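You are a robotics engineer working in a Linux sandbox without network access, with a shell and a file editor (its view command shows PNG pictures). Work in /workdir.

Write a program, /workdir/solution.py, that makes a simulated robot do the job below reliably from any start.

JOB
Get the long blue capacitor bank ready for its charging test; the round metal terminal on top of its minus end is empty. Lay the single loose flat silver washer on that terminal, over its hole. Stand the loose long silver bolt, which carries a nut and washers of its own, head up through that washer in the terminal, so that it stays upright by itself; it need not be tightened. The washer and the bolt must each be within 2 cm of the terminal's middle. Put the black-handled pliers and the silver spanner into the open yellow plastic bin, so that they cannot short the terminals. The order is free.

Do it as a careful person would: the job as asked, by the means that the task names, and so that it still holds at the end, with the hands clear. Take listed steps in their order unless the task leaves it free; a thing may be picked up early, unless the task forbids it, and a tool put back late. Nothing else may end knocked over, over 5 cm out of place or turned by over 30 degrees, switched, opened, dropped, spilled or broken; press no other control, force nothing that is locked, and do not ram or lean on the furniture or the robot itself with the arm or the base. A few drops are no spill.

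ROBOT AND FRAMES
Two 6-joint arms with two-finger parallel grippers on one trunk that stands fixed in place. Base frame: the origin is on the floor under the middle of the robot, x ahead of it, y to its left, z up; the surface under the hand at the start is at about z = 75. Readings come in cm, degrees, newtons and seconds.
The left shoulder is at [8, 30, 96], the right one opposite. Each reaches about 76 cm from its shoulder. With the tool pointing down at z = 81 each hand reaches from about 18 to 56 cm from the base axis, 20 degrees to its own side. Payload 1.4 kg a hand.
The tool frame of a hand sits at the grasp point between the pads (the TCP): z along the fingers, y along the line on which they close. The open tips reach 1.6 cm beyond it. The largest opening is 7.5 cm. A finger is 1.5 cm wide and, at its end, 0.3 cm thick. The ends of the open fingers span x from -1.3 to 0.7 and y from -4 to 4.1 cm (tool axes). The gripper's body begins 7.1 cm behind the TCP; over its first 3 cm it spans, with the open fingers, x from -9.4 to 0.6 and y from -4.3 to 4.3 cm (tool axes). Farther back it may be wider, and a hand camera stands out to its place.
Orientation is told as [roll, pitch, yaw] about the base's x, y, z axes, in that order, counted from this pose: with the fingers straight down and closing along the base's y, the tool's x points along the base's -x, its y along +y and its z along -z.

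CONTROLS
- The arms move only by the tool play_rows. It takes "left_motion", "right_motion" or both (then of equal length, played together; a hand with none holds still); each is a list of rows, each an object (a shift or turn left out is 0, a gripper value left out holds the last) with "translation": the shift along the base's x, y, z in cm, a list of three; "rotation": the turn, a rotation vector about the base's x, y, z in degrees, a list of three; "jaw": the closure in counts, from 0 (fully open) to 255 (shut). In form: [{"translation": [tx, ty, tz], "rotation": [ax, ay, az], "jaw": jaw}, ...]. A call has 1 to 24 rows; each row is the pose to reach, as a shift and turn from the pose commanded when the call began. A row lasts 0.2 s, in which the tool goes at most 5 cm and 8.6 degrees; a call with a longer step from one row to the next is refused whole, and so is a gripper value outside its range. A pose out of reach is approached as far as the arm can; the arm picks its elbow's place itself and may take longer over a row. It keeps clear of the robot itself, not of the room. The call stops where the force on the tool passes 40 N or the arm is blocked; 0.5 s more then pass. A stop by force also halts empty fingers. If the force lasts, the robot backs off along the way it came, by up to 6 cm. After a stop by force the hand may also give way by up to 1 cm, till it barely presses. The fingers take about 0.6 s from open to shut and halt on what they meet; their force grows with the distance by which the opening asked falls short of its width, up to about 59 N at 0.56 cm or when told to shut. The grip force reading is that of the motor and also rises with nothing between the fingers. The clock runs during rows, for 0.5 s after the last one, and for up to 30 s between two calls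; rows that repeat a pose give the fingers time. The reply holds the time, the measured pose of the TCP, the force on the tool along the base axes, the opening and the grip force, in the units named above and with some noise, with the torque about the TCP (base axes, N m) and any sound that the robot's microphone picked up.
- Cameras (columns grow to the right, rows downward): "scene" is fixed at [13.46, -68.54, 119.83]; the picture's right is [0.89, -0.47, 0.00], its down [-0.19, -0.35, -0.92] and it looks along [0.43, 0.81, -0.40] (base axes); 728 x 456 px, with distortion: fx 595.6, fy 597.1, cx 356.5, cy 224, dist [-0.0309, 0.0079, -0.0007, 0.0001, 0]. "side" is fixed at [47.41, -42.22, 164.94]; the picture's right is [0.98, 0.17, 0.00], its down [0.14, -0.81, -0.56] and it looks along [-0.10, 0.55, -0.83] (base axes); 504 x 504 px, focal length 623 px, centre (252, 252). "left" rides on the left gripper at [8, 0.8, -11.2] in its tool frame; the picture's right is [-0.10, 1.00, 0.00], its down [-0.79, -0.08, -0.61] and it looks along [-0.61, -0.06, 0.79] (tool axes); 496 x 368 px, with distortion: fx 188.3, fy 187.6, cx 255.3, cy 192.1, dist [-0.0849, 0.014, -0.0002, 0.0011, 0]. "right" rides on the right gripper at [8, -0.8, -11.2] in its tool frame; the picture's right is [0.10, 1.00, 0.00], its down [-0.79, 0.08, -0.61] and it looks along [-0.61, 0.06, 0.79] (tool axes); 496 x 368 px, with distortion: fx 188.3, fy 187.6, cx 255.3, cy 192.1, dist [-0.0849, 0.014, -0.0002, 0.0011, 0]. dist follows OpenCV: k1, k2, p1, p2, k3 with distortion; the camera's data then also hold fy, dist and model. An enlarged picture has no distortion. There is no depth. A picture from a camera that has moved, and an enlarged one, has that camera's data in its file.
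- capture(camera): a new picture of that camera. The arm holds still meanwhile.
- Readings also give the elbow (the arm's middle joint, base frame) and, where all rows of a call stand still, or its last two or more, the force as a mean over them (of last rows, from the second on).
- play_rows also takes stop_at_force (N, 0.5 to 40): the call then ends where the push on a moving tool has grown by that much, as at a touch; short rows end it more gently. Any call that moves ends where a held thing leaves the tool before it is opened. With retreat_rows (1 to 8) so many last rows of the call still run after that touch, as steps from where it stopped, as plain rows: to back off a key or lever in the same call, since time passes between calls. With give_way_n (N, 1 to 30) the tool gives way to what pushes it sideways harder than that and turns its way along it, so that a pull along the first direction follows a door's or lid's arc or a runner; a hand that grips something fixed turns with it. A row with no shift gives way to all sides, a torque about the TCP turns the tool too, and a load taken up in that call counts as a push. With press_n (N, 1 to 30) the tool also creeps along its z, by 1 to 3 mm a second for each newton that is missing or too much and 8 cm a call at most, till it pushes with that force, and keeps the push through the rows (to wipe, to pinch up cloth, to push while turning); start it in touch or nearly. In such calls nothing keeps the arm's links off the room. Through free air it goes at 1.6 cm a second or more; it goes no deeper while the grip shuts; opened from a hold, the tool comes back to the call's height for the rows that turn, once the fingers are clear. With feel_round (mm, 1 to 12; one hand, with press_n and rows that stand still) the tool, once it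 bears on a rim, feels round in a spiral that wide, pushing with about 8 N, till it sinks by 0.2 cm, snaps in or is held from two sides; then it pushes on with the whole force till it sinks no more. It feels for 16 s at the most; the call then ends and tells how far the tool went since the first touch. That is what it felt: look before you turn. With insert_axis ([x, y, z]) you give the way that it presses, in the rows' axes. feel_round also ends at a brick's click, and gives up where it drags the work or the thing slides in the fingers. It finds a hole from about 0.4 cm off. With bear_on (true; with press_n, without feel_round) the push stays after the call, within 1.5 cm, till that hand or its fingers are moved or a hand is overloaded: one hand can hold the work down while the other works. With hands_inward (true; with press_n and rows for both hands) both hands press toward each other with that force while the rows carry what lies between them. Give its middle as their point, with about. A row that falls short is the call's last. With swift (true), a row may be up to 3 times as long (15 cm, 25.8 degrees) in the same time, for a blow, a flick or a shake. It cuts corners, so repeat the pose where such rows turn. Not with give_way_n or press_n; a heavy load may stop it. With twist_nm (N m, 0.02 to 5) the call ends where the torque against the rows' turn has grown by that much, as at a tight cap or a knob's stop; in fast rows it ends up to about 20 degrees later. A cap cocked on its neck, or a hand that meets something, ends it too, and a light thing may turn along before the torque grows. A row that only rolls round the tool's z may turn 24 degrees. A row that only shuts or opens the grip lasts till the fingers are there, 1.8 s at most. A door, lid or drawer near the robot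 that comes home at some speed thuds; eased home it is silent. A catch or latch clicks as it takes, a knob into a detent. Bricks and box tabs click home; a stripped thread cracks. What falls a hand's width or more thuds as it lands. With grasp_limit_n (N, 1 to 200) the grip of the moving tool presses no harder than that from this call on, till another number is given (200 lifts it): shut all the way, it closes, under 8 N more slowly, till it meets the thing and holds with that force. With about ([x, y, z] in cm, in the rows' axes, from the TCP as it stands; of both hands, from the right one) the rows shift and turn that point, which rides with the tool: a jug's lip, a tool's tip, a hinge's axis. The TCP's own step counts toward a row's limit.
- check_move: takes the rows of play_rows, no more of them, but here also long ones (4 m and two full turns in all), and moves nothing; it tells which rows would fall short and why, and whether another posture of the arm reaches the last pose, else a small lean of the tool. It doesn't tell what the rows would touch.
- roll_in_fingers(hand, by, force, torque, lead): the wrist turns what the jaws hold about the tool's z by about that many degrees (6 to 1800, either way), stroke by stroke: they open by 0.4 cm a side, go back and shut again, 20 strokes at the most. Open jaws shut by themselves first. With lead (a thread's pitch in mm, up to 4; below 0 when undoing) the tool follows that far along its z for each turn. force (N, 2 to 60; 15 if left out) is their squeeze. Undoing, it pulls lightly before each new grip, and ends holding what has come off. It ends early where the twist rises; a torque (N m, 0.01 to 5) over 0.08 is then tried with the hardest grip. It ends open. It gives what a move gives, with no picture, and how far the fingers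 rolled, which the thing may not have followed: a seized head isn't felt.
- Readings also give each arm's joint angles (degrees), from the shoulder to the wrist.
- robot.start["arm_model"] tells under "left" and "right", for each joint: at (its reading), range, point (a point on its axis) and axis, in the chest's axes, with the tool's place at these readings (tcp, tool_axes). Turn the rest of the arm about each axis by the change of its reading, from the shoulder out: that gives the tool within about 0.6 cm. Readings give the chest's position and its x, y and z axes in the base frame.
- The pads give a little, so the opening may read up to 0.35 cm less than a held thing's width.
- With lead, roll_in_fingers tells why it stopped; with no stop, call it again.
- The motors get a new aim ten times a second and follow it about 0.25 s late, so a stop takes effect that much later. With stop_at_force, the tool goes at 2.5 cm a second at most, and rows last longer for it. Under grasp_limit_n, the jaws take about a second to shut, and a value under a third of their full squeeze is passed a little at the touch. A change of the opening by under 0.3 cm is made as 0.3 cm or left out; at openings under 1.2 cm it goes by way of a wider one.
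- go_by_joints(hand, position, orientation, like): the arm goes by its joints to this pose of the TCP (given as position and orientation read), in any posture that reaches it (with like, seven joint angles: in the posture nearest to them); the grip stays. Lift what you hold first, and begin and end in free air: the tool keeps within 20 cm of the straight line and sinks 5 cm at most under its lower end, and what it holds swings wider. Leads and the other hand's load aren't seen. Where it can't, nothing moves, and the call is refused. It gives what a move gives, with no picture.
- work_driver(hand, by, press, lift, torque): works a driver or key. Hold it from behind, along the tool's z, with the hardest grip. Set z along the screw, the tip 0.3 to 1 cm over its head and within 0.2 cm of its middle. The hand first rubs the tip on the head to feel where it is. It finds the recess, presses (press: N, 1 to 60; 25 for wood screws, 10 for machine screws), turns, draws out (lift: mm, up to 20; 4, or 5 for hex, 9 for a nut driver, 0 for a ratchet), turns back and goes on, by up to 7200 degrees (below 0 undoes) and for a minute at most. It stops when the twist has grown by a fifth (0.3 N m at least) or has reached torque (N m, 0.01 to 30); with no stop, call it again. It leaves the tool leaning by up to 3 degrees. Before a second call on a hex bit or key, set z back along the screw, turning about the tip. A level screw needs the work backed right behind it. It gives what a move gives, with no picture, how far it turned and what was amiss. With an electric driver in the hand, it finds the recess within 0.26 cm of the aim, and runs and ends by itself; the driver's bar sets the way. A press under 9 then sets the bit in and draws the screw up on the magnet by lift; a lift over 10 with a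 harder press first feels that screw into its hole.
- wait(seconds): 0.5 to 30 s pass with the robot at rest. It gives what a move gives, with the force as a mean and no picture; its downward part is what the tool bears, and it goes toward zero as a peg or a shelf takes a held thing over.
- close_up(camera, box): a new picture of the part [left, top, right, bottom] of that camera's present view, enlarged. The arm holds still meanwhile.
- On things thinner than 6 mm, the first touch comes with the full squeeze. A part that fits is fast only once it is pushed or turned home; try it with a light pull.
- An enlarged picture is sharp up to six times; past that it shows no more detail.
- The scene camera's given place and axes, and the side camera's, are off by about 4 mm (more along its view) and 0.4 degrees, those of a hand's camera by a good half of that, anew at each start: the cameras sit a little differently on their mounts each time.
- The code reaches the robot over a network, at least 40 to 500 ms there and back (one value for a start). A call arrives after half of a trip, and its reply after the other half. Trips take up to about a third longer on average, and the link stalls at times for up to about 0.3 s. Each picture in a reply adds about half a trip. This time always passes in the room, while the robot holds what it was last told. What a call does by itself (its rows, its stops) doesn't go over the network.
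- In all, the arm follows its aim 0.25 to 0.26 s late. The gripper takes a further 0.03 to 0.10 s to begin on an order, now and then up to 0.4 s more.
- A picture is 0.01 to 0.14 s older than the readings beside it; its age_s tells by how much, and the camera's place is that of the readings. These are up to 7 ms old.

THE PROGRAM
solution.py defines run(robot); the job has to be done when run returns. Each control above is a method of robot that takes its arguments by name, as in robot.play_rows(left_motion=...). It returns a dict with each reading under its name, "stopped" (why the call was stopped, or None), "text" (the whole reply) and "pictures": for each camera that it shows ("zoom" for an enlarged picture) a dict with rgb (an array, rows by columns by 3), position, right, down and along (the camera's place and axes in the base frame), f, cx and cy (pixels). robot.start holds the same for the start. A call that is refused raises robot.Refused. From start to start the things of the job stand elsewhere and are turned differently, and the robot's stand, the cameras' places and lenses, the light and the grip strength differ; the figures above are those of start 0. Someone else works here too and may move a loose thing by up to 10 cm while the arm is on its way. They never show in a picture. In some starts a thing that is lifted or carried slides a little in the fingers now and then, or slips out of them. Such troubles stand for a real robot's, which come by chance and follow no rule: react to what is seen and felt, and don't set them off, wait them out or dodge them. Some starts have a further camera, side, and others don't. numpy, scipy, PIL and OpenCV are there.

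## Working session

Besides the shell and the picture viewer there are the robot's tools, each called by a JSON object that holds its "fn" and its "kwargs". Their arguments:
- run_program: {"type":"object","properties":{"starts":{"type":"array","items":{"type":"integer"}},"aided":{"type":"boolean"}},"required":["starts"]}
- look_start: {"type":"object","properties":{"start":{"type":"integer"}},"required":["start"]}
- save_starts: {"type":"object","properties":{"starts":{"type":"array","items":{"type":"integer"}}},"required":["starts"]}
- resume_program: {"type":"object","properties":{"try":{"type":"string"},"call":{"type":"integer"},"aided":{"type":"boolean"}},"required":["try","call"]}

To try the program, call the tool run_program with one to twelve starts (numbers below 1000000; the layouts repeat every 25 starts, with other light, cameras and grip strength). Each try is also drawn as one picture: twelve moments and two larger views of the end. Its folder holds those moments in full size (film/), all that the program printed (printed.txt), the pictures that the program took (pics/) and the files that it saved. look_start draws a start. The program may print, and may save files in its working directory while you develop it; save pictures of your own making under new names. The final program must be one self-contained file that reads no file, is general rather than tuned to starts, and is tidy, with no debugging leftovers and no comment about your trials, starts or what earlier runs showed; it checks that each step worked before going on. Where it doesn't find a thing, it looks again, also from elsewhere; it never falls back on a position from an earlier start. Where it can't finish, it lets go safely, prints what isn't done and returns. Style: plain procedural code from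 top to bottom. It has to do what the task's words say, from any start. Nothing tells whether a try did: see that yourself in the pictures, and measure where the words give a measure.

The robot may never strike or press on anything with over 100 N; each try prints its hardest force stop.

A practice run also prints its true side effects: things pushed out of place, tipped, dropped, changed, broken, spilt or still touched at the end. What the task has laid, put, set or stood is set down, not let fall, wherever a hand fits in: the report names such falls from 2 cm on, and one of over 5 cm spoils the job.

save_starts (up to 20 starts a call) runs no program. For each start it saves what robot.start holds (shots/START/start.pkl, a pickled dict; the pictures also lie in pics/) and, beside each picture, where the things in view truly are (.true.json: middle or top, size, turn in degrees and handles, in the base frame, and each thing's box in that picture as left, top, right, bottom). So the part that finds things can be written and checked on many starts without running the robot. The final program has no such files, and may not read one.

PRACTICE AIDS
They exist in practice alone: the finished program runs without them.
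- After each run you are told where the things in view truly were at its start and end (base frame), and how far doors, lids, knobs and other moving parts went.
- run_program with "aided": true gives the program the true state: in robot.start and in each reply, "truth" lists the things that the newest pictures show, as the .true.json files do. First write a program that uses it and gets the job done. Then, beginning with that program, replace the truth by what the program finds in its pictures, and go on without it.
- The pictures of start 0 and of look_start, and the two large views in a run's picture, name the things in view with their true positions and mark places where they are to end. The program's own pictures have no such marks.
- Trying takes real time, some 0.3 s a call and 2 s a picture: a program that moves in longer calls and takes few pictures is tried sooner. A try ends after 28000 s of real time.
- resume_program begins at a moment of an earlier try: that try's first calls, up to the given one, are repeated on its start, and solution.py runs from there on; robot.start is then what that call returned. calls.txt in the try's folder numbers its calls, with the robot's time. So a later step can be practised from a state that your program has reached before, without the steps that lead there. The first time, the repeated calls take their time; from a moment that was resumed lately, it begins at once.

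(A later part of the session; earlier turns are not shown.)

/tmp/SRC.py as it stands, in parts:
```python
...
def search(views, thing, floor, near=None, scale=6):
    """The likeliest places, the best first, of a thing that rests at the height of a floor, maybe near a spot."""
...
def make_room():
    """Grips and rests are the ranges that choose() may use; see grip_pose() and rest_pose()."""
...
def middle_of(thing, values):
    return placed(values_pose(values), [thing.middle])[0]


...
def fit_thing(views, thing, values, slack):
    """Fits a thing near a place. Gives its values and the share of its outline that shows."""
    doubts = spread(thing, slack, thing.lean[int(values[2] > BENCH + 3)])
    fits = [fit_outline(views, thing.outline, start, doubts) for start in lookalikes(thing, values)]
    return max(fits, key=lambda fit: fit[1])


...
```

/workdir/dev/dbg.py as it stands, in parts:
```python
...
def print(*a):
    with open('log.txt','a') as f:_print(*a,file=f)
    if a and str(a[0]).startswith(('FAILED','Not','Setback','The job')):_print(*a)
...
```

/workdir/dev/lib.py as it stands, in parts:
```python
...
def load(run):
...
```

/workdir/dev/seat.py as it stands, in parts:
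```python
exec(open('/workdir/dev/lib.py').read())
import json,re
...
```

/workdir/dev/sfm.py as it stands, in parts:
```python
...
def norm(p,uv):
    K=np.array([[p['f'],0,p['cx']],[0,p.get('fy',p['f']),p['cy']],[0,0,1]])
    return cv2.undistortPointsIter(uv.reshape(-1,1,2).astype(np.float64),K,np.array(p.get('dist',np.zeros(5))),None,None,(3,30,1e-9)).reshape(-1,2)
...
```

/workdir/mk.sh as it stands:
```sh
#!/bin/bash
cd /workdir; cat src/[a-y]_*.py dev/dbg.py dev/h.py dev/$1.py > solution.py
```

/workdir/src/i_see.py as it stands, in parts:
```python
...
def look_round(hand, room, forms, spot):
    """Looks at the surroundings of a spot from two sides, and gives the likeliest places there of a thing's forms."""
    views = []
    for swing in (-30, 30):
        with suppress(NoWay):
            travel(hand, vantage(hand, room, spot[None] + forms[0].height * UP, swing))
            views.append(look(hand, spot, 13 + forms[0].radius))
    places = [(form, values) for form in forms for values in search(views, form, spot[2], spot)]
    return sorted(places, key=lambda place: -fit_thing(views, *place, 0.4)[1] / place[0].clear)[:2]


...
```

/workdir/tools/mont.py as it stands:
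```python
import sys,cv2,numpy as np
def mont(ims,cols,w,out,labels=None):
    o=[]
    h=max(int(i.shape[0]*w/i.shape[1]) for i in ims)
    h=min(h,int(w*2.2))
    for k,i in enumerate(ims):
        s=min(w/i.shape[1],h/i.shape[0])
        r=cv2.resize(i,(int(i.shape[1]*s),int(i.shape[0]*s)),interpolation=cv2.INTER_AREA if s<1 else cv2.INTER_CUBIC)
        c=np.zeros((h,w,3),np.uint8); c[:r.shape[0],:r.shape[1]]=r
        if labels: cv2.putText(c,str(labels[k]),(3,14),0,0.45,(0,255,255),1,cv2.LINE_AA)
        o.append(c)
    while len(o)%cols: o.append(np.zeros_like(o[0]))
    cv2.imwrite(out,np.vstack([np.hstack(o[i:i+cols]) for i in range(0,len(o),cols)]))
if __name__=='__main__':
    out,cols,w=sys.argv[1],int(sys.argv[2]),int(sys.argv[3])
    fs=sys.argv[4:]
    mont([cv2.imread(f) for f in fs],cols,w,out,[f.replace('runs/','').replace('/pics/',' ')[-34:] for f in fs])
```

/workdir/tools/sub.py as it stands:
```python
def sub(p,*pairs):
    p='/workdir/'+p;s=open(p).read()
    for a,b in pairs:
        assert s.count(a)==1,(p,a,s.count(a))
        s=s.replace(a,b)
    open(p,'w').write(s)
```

{"fn": "run_program", "kwargs": {"starts": [25,26,28,32], "aided": true}}

```text
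start 25: the program ran to its end; ended at 234 s after 141 calls; force stops 0; side effects: none; picture: runs/046_start25/film.png
truly, at the start (base frame, cm): washer middle [53.0, 10.0, 75.1], turned -90.0 degrees; supercapacitor bank middle [43.5, 34.9, 82.1], turned -82.0 degrees; minus terminal bolt middle [34.0, 25.0, 78.4], turned -90.0 degrees; pliers middle [38.8, 10.1, 75.6], turned 81.0 degrees; parts bin middle [53.9, -8.2, 81.2], turned 91.0 degrees; spanner middle [36.0, -9.0, 75.4], turned -90.0 degrees; minus terminal nut middle [34.0, 25.0, 76.5], turned to 90.0 degrees (shut 0.0, open 12470.0); minus terminal washer middle [34.0, 25.0, 75.8], slid to -0.02 (shut 0.0, open 4.3); marker pen middle [47.0, -34.0, 75.9], turned 7.0 degrees; pen middle [45.0, -41.0, 75.5], turned -6.0 degrees; glass fuse middle [57.0, -23.5, 75.3], turned -65.0 degrees; plus terminal washer middle [41.3, 50.6, 89.4], slid to -0.0 (shut 0.0, open 2.7); plus spring washer middle [41.3, 50.6, 89.6], slid to 0.03 (shut 0.0, open 2.8); plus terminal nut middle [41.3, 50.6, 90.0], turned to 90.0 degrees (shut 0.0, open 7862.0); unmarked bare wire end middle [48.9, 25.4, 75.1], turned -90.0 degrees; plus terminal bolt middle [41.3, 50.6, 91.1], turned -82.0 degrees
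truly, at the end (base frame, cm): washer middle [53.0, 10.0, 75.1], turned -90.0 degrees; supercapacitor bank middle [43.5, 34.9, 82.1], turned -82.0 degrees; minus terminal bolt middle [34.0, 25.0, 78.4], turned -90.0 degrees; pliers middle [38.8, 10.1, 75.6], turned 81.0 degrees; parts bin middle [53.9, -8.2, 81.2], turned 91.0 degrees; spanner middle [36.0, -9.0, 75.4], turned -90.0 degrees; plus terminal bolt middle [41.3, 50.6, 91.1], turned -82.0 degrees; plus terminal nut middle [41.3, 50.6, 90.0], turned to 90.0 degrees (shut 0.0, open 7862.0); plus spring washer middle [41.3, 50.6, 89.6], slid to 0.03 (shut 0.0, open 2.8); plus terminal washer middle [41.3, 50.6, 89.4], slid to -0.0 (shut 0.0, open 2.7); minus terminal nut middle [34.0, 25.0, 76.5], turned to 90.0 degrees (shut 0.0, open 12470.0); minus spring washer middle [34.0, 25.0, 76.1], slid to 0.03 (shut 0.0, open 4.4); minus terminal washer middle [34.0, 25.0, 75.8], slid to -0.02 (shut 0.0, open 4.3); pen middle [45.0, -41.0, 75.5], turned -6.0 degrees; marker pen middle [47.0, -34.0, 75.9], turned 7.0 degrees; unmarked bare wire end middle [48.9, 25.4, 75.1], turned -90.0 degrees
truly, parts that move: minus terminal nut turns from 0 (shut) to 12470 (open) degrees: 90 at the start, 90 to 90 on the way, 90 at the end; minus terminal washer slides from 0 (shut) to 43 (open) mm: -0.2 at the start, -0.2 to -0.2 on the way, -0.2 at the end; plus terminal washer slides from 0 (shut) to 27 (open) mm: -0 at the start, -0 to -0 on the way, -0 at the end; plus spring washer slides from 0 (shut) to 28 (open) mm: 0.3 at the start, 0.3 to 0.3 on the way, 0.3 at the end; plus terminal nut turns from 0 (shut) to 7862 (open) degrees: 90 at the start, 90 to 90 on the way, 90 at the end; pliers handle turns from 0 (shut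) to 34 (open) degrees: 5 at the start, 5 to 5 on the way, 5 at the end; black alligator clip lever turns from 0 (shut) to 38 (open) degrees: -0 at the start, -0 to -0 on the way, -0 at the end; multimeter range dial turns from 0 (shut) to 180 (open) degrees: 54 at the start, 54 to 54 on the way, 54 at the end
The job spanner old [0] new [0]; spanner old [0] new [0]; pliers old [] new []; pliers old [] new []; washer old [0] new [0]; washer old [0] new [0]; bolt old [1] new [0]; bolt old [0] new [0]

start 26: the program ran to its end; ended at 238 s after 143 calls; force stops 0; side effects: none; picture: runs/046_start26/film.png
truly, at the start (base frame, cm): washer middle [48.0, 5.0, 75.1], turned -90.0 degrees; supercapacitor bank middle [38.5, 29.9, 82.1], turned -82.0 degrees; minus terminal bolt middle [29.0, 20.0, 78.4], turned -90.0 degrees; pliers middle [33.8, 5.1, 75.6], turned 81.0 degrees; parts bin middle [48.0, -17.0, 81.2], turned -90.0 degrees; spanner middle [28.6, -18.1, 75.4], turned 84.0 degrees; marker pen middle [42.0, -39.0, 75.9], turned 7.0 degrees; minus terminal nut middle [29.0, 20.0, 76.5], turned to 90.0 degrees (shut 0.0, open 12470.0); minus terminal washer middle [29.0, 20.0, 75.8], slid to -0.02 (shut 0.0, open 4.3); plus terminal washer middle [36.3, 45.6, 89.4], slid to -0.0 (shut 0.0, open 2.7); plus spring washer middle [36.3, 45.6, 89.6], slid to 0.03 (shut 0.0, open 2.8); plus terminal nut middle [36.3, 45.6, 90.0], turned to 90.0 degrees (shut 0.0, open 7862.0); plus terminal bolt middle [36.3, 45.6, 91.1], turned -82.0 degrees; glass fuse middle [52.0, -28.5, 75.3], turned -65.0 degrees; pen middle [40.0, -46.0, 75.5], turned -6.0 degrees; ceramic fuse middle [56.0, -29.7, 75.3], turned -105.0 degrees
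truly, at the end (base frame, cm): washer middle [48.0, 5.0, 75.1], turned -90.0 degrees; supercapacitor bank middle [38.5, 29.9, 82.1], turned -82.0 degrees; minus terminal bolt middle [29.0, 20.0, 78.4], turned -90.0 degrees; pliers middle [33.8, 5.1, 75.6], turned 81.0 degrees; parts bin middle [48.0, -17.0, 81.2], turned -90.0 degrees; spanner middle [28.6, -18.1, 75.4], turned 84.0 degrees; plus terminal bolt middle [36.3, 45.6, 91.1], turned -82.0 degrees; plus terminal nut middle [36.3, 45.6, 90.0], turned to 90.0 degrees (shut 0.0, open 7862.0); plus terminal washer middle [36.3, 45.6, 89.4], slid to -0.0 (shut 0.0, open 2.7); minus terminal nut middle [29.0, 20.0, 76.5], turned to 90.0 degrees (shut 0.0, open 12470.0); minus spring washer middle [29.0, 20.0, 76.1], slid to 0.03 (shut 0.0, open 4.4); minus terminal washer middle [29.0, 20.0, 75.8], slid to -0.02 (shut 0.0, open 4.3); marker pen middle [42.0, -39.0, 75.9], turned 7.0 degrees; pen middle [40.0, -46.0, 75.5], turned -6.0 degrees; adapter plus wire middle [46.4, 39.0, 75.4]; adapter minus wire middle [48.0, 31.6, 75.2]
truly, parts that move: minus terminal nut turns from 0 (shut) to 12470 (open) degrees: 90 at the start, 90 to 90 on the way, 90 at the end; minus terminal washer slides from 0 (shut) to 43 (open) mm: -0.2 at the start, -0.2 to -0.2 on the way, -0.2 at the end; plus terminal washer slides from 0 (shut) to 27 (open) mm: -0 at the start, -0 to -0 on the way, -0 at the end; plus spring washer slides from 0 (shut) to 28 (open) mm: 0.3 at the start, 0.3 to 0.3 on the way, 0.3 at the end; plus terminal nut turns from 0 (shut) to 7862 (open) degrees: 90 at the start, 90 to 90 on the way, 90 at the end; pliers handle turns from 0 (shut) to 34 (open) degrees: 5 at the start, 5 to 5 on the way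, 5 at the end; black alligator clip lever turns from 0 (shut) to 38 (open) degrees: -0 at the start, -0 to -0 on the way, -0 at the end; multimeter range dial turns from 0 (shut) to 180 (open) degrees: 54 at the start, 54 to 54 on the way, 54 at the end
The job spanner old [0] new [0]; spanner old [0] new [0]; pliers old [] new []; pliers old [] new []; washer old [0] new [0]; washer old [0] new [0]; bolt old [0] new [0]; bolt old [2] new [0]

start 28: the program ran to its end; ended at 248 s after 142 calls; force stops 0; side effects: none; picture: runs/046_start28/film.png
truly, at the start (base frame, cm): washer middle [58.0, 10.0, 75.1], turned -90.0 degrees; supercapacitor bank middle [48.5, 34.9, 82.1], turned -82.0 degrees; minus terminal bolt middle [39.0, 25.0, 78.4], turned -90.0 degrees; pliers middle [43.8, 10.1, 75.6], turned 81.0 degrees; parts bin middle [58.0, -12.0, 81.2], turned -90.0 degrees; spanner middle [38.2, -10.0, 75.4], turned 83.0 degrees; minus terminal nut middle [39.0, 25.0, 76.5], turned to 90.0 degrees (shut 0.0, open 12470.0); minus terminal washer middle [39.0, 25.0, 75.8], slid to -0.02 (shut 0.0, open 4.3); marker pen middle [52.0, -34.0, 75.9], turned 7.0 degrees; pen middle [50.0, -41.0, 75.5], turned -6.0 degrees; plus terminal washer middle [46.3, 50.6, 89.4], slid to -0.0 (shut 0.0, open 2.7); plus spring washer middle [46.3, 50.6, 89.6], slid to 0.03 (shut 0.0, open 2.8); plus terminal nut middle [46.3, 50.6, 90.0], turned to 90.0 degrees (shut 0.0, open 7862.0); plus terminal bolt middle [46.3, 50.6, 91.1], turned -82.0 degrees; pliers handle middle [41.7, 10.3, 75.6], turned to 5.0 degrees (shut 0.0, open 34.0); adapter minus wire middle [58.0, 36.6, 75.2]
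truly, at the end (base frame, cm): washer middle [58.0, 10.0, 75.1], turned -90.0 degrees; supercapacitor bank middle [48.5, 34.9, 82.1], turned -82.0 degrees; minus terminal bolt middle [39.0, 25.0, 78.4], turned -90.0 degrees; pliers middle [43.8, 10.1, 75.6], turned 81.0 degrees; parts bin middle [58.0, -12.0, 81.2], turned -90.0 degrees; spanner middle [38.2, -10.0, 75.4], turned 83.0 degrees; minus terminal nut middle [39.0, 25.0, 76.5], turned to 90.0 degrees (shut 0.0, open 12470.0); plus terminal bolt middle [46.3, 50.6, 91.1], turned -82.0 degrees; minus spring washer middle [39.0, 25.0, 76.1], slid to 0.03 (shut 0.0, open 4.4); minus terminal washer middle [39.0, 25.0, 75.8], slid to -0.02 (shut 0.0, open 4.3); plus terminal nut middle [46.3, 50.6, 90.0], turned to 90.0 degrees (shut 0.0, open 7862.0); plus terminal washer middle [46.3, 50.6, 89.4], slid to -0.0 (shut 0.0, open 2.7); pen middle [50.0, -41.0, 75.5], turned -6.0 degrees; marker pen middle [52.0, -34.0, 75.9], turned 7.0 degrees; pliers handle middle [41.7, 10.3, 75.6], turned to 5.0 degrees (shut 0.0, open 34.0); adapter minus wire middle [58.0, 36.6, 75.2]
truly, parts that move: minus terminal nut turns from 0 (shut) to 12470 (open) degrees: 90 at the start, 90 to 90 on the way, 90 at the end; minus terminal washer slides from 0 (shut) to 43 (open) mm: -0.2 at the start, -0.2 to -0.2 on the way, -0.2 at the end; plus terminal washer slides from 0 (shut) to 27 (open) mm: -0 at the start, -0 to -0 on the way, -0 at the end; plus spring washer slides from 0 (shut) to 28 (open) mm: 0.3 at the start, 0.3 to 0.3 on the way, 0.3 at the end; plus terminal nut turns from 0 (shut) to 7862 (open) degrees: 90 at the start, 90 to 90 on the way, 90 at the end; pliers handle turns from 0 (shut) to 34 (open)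 degrees: 5 at the start, 5 to 5 on the way, 5 at the end; black alligator clip lever turns from 0 (shut) to 38 (open) degrees: -0 at the start, -0 to -0 on the way, -0 at the end; minus spring washer slides from 0 (shut) to 44 (open) mm: 0.3 at the start, 0.3 to 0.3 on the way, 0.3 at the end
The job spanner old [0] new [0]; spanner old [0] new []; pliers old [] new []; pliers old [] new []; washer old [0] new [0]; washer old [0] new [0]; bolt old [3] new [0]; bolt old [0] new [0]

start 32: the program ran to its end; ended at 256 s after 145 calls; force stops 0; side effects: none; picture: runs/046_start32/film.png
truly, at the start (base frame, cm): washer middle [53.0, 0.0, 75.1], turned -90.0 degrees; supercapacitor bank middle [43.5, 24.9, 82.1], turned -82.0 degrees; minus terminal bolt middle [34.0, 15.0, 78.4], turned -90.0 degrees; pliers middle [38.8, 0.1, 75.6], turned 81.0 degrees; parts bin middle [56.2, -19.5, 81.2], turned -90.0 degrees; spanner middle [37.9, -20.6, 75.4], turned -88.0 degrees; plus terminal washer middle [41.3, 40.6, 89.4], slid to -0.0 (shut 0.0, open 2.7); plus terminal nut middle [41.3, 40.6, 90.0], turned to 90.0 degrees (shut 0.0, open 7862.0); plus terminal bolt middle [41.3, 40.6, 91.1], turned -82.0 degrees; minus terminal nut middle [34.0, 15.0, 76.5], turned to 90.0 degrees (shut 0.0, open 12470.0); marker pen middle [47.0, -44.0, 75.9], turned 7.0 degrees; minus terminal washer middle [34.0, 15.0, 75.8], slid to -0.02 (shut 0.0, open 4.3); glass fuse middle [57.0, -33.5, 75.3], turned -65.0 degrees; adapter plus wire middle [51.4, 34.0, 75.4]; pen middle [45.0, -51.0, 75.5], turned -6.0 degrees; ceramic fuse middle [61.0, -34.7, 75.3], turned -105.0 degrees
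truly, at the end (base frame, cm): washer middle [53.0, 0.0, 75.1], turned -90.0 degrees; supercapacitor bank middle [43.5, 24.9, 82.1], turned -82.0 degrees; minus terminal bolt middle [34.0, 15.0, 78.4], turned -90.0 degrees; pliers middle [38.8, 0.1, 75.6], turned 81.0 degrees; parts bin middle [56.2, -19.5, 81.2], turned -90.0 degrees; spanner middle [37.9, -20.6, 75.4], turned -88.0 degrees; plus terminal bolt middle [41.3, 40.6, 91.1], turned -82.0 degrees; plus terminal nut middle [41.3, 40.6, 90.0], turned to 90.0 degrees (shut 0.0, open 7862.0); plus terminal washer middle [41.3, 40.6, 89.4], slid to -0.0 (shut 0.0, open 2.7); minus terminal nut middle [34.0, 15.0, 76.5], turned to 90.0 degrees (shut 0.0, open 12470.0); minus spring washer middle [34.0, 15.0, 76.1], slid to 0.03 (shut 0.0, open 4.4); minus terminal washer middle [34.0, 15.0, 75.8], slid to -0.02 (shut 0.0, open 4.3); marker pen middle [47.0, -44.0, 75.9], turned 7.0 degrees; adapter plus wire middle [51.4, 34.0, 75.4]; fan rotor middle [34.6, 62.8, 85.8], turned to -0.0 degrees (shut 0.0, open 360.0); adapter plus wire middle [50.5, 42.3, 75.5]
truly, parts that move: plus terminal washer slides from 0 (shut) to 27 (open) mm: -0 at the start, -0 to -0 on the way, -0 at the end; plus terminal nut turns from 0 (shut) to 7862 (open) degrees: 90 at the start, 90 to 90 on the way, 90 at the end; minus terminal nut turns from 0 (shut) to 12470 (open) degrees: 90 at the start, 90 to 90 on the way, 90 at the end; minus terminal washer slides from 0 (shut) to 43 (open) mm: -0.2 at the start, -0.2 to -0.2 on the way, -0.2 at the end; black alligator clip lever turns from 0 (shut) to 38 (open) degrees: -0 at the start, -0 to -0 on the way, -0 at the end; fan rotor turns from 0 (shut) to 360 (open) degrees: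 -0 at the start, -0 to -0 on the way, -0 at the end; pliers handle turns from 0 (shut) to 34 (open) degrees: 5 at the start, 5 to 5 on the way, 5 at the end; plus spring washer slides from 0 (shut) to 28 (open) mm: 0.3 at the start, 0.3 to 0.3 on the way, 0.3 at the end
The job spanner old [0] new [0]; spanner old [0] new [1]; pliers old [] new []; pliers old [] new []; washer old [0] new [1]; washer old [0] new [0]; bolt old [0] new [0]; bolt old [4] new [0]
```

```bash
cd /workdir; cat > /tmp/s5.py <<'E'
exec(open('/workdir/dev/lib.py').read())
room=make_room()
N=dict(spanner='spanner',pliers='pliers',washer='washer',bolt='minus terminal bolt')
for run in sys.argv[1:]:
  d=load(run);V=d['views']
  P=[(a,b) for a,b in zip(V,V[1:]) if a.tag==b.tag=='' and a.target is not None and b.target is not None and np.allclose(a.target,b.target)]
  for (a,b),name in zip(P,np.repeat(list(N),2)):
    f=getattr(room,name);c=np.array(d['T'][N[name]]['centre'])
    C=search([a,b],f,75,a.target);q=np.array([fit_thing([a,b],f,g,.4)[1] for g in C]);e=np.array([np.linalg.norm((middle_of(f,g)-c)[:2]) for g in C])
    s=q*.95**np.arange(len(q));hit=e<2
    print(run,name,'e0 %.1f'%e[np.argmax(s)],'true %.2f false %.2f'%(s[hit].max() if hit.any() else 0,s[~hit].max()),flush=True)
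E
(timeout 500 python3 /tmp/s5.py 046_start25 046_start28 >/tmp/o1.txt & timeout 500 python3 /tmp/s5.py 046_start26 046_start32 > /tmp/o2.txt; wait); cat /tmp/o1.txt /tmp/o2.txt | cut -c10- | sort -k2 | paste - -
```

```text
26 bolt e0 0.0 true 0.41 false 0.15	32 bolt e0 0.2 true 0.37 false 0.14
28 bolt e0 0.2 true 0.39 false 0.11	26 bolt e0 0.2 true 0.39 false 0.17
32 bolt e0 0.2 true 0.46 false 0.20	28 bolt e0 0.2 true 0.49 false 0.17
25 bolt e0 0.4 true 0.45 false 0.21	25 bolt e0 0.4 true 0.53 false 0.11
32 pliers e0 1.3 true 0.58 false 0.23	25 pliers e0 1.3 true 0.60 false 0.23
26 pliers e0 1.3 true 0.65 false 0.14	32 pliers e0 1.4 true 0.56 false 0.26
25 pliers e0 1.4 true 0.60 false 0.24	28 pliers e0 1.4 true 0.60 false 0.25
28 pliers e0 1.4 true 0.61 false 0.18	26 pliers e0 1.4 true 0.62 false 0.23
32 spanner e0 0.1 true 0.38 false 0.28	26 spanner e0 0.1 true 0.43 false 0.33
26 spanner e0 0.2 true 0.39 false 0.27	28 spanner e0 0.2 true 0.41 false 0.32
28 spanner e0 0.3 true 0.36 false 0.34	32 spanner e0 0.3 true 0.39 false 0.24
25 spanner e0 0.4 true 0.48 false 0.32	25 spanner e0 0.5 true 0.48 false 0.29
26 washer e0 0.0 true 0.53 false 0.22	26 washer e0 0.2 true 0.41 false 0.19
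28 washer e0 0.3 true 0.30 false 0.16	32 washer e0 0.3 true 0.33 false 0.25
25 washer e0 0.3 true 0.45 false 0.23	32 washer e0 0.4 true 0.32 false 0.26
28 washer e0 0.5 true 0.30 false 0.20	25 washer e0 0.5 true 0.37 false 0.23
```

```bash
cd /workdir; python3 - <<'E'
exec(open('tools/sub.py').read())
sub('src/i_see.py',
('''    places = [(form, values) for form in forms for values in search(views, form, spot[2], spot)]
    return sorted(places, key=lambda place: -fit_thing(views, *place, 0.4)[1] / place[0].clear)[:2]
''','''    places = [(fit_thing(views, form, values, 0.4)[1] / form.clear * 0.95 ** rank, form, values)
              for form in forms for rank, values in enumerate(search(views, form, spot[2], spot))]
    return [place[1:] for place in sorted(places, key=lambda place: -place[0])[:2]]
'''))
E
echo "dict(ck='/workdir/runs/037_start24/washer.pkl',washer=(48,5),dirs=[30,90,0,-60,60])" > dev/res.txt; ./mk.sh k5
```

```text
(no output)
```

{"fn": "resume_program", "kwargs": {"try": "037_start24", "call": 236, "aided": true}}

```text
start 24: the program ran to its end; ended at 1915 s after 1105 calls; force stops 0; side effects: minus bolt tipped; picture: runs/047_start24/film.png
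truly, at the start (base frame, cm): washer middle [48.0, 5.0, 75.1], turned -90.0 degrees; supercapacitor bank middle [38.5, 29.9, 82.1], turned -82.0 degrees; minus terminal bolt middle [29.0, 20.0, 78.4], turned -90.0 degrees; pliers middle [33.8, 5.1, 75.6], turned 81.0 degrees; parts bin middle [48.3, -15.0, 81.2], turned -88.0 degrees; spanner middle [31.9, -17.4, 75.4], turned 99.0 degrees; marker pen middle [42.0, -39.0, 75.9], turned 7.0 degrees; minus terminal nut middle [29.0, 20.0, 76.5], turned to 90.0 degrees (shut 0.0, open 12470.0); plus terminal washer middle [36.3, 45.6, 89.4], slid to -0.0 (shut 0.0, open 2.7); plus spring washer middle [36.3, 45.6, 89.6], slid to 0.03 (shut 0.0, open 2.8); plus terminal nut middle [36.3, 45.6, 90.0], turned to 90.0 degrees (shut 0.0, open 7862.0); minus terminal washer middle [29.0, 20.0, 75.8], slid to -0.02 (shut 0.0, open 4.3); plus terminal bolt middle [36.3, 45.6, 91.1], turned -82.0 degrees; glass fuse middle [52.0, -28.5, 75.3], turned -65.0 degrees; pen middle [40.0, -46.0, 75.5], turned -6.0 degrees; ceramic fuse middle [56.0, -29.7, 75.3], turned -105.0 degrees
truly, at the end (base frame, cm): washer middle [40.9, 13.3, 89.4], turned -99.0 degrees; supercapacitor bank middle [38.5, 29.9, 82.1], turned -82.0 degrees; minus terminal bolt middle [33.1, 20.4, 76.1], turned 95.0 degrees; pliers middle [48.1, -15.1, 76.5], turned 5.0 degrees; parts bin middle [48.3, -15.0, 81.2], turned -88.0 degrees; spanner middle [48.2, -17.6, 75.8], turned -2.0 degrees; plus terminal bolt middle [36.3, 45.6, 91.1], turned -82.0 degrees; plus terminal nut middle [36.3, 45.6, 90.0], turned to 90.0 degrees (shut 0.0, open 7862.0); plus terminal washer middle [36.3, 45.6, 89.4], slid to -0.0 (shut 0.0, open 2.7); minus terminal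 washer middle [30.6, 20.1, 76.4], slid to 0.0 (shut 0.0, open 4.3); minus terminal nut middle [31.3, 20.2, 76.3], turned to 90.0 degrees (shut 0.0, open 12470.0); marker pen middle [42.0, -39.0, 75.9], turned 7.0 degrees; pen middle [40.0, -46.0, 75.5], turned -6.0 degrees; adapter plus wire middle [46.4, 39.0, 75.4]; adapter minus wire middle [48.0, 31.6, 75.2]; red clip lead middle [50.1, 39.0, 75.8]
truly, parts that move: minus terminal nut turns from 0 (shut) to 12470 (open) degrees: 90 at the start, 90 to 90 on the way, 90 at the end; plus terminal washer slides from 0 (shut) to 27 (open) mm: -0 at the start, -0 to -0 on the way, -0 at the end; plus spring washer slides from 0 (shut) to 28 (open) mm: 0.3 at the start, 0.3 to 0.3 on the way, 0.3 at the end; plus terminal nut turns from 0 (shut) to 7862 (open) degrees: 90 at the start, 90 to 90 on the way, 90 at the end; minus terminal washer slides from 0 (shut) to 43 (open) mm: -0.2 at the start, -0.2 to 0 on the way, 0 at the end; minus spring washer slides from 0 (shut) to 44 (open) mm: 0.3 at the start, 0.3 to 0.3 on the way, 0.3 at the end; black alligator clip lever turns from 0 (shut) to 38 (open) degrees: -0 at the start, -0 to -0 on the way, -0 at the end; pliers handle turns from 0 (shut) to 34 (open) degrees: 0.1 at the start, 0.1 to 0.1 on the way, 0.1 at the end
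The job: topple 30 240
The job: upright True 389 [39.5, 5.4, 78.4] 0
The job: topple 90 389
The job: upright True 545 [39.3, 5.6, 78.4] 0
The job: topple 0 545
Setback with the bolt: there is no room to take the fallen bolt.
Setback with the bolt: there is no room to take the fallen bolt.
Setback with the bolt: the left arm fell short of a pose.
Setback with the bolt: the left arm fell short of a pose.
Setback with the bolt: the left arm fell short of a pose.
Setback with the bolt: the left arm fell short of a pose.
Setback with the bolt: there is no room to take the fallen bolt.
Setback with the bolt: there is no room to take the fallen bolt.
The job: upright False 1341 [33.1, 20.4, 76.1] 95
```

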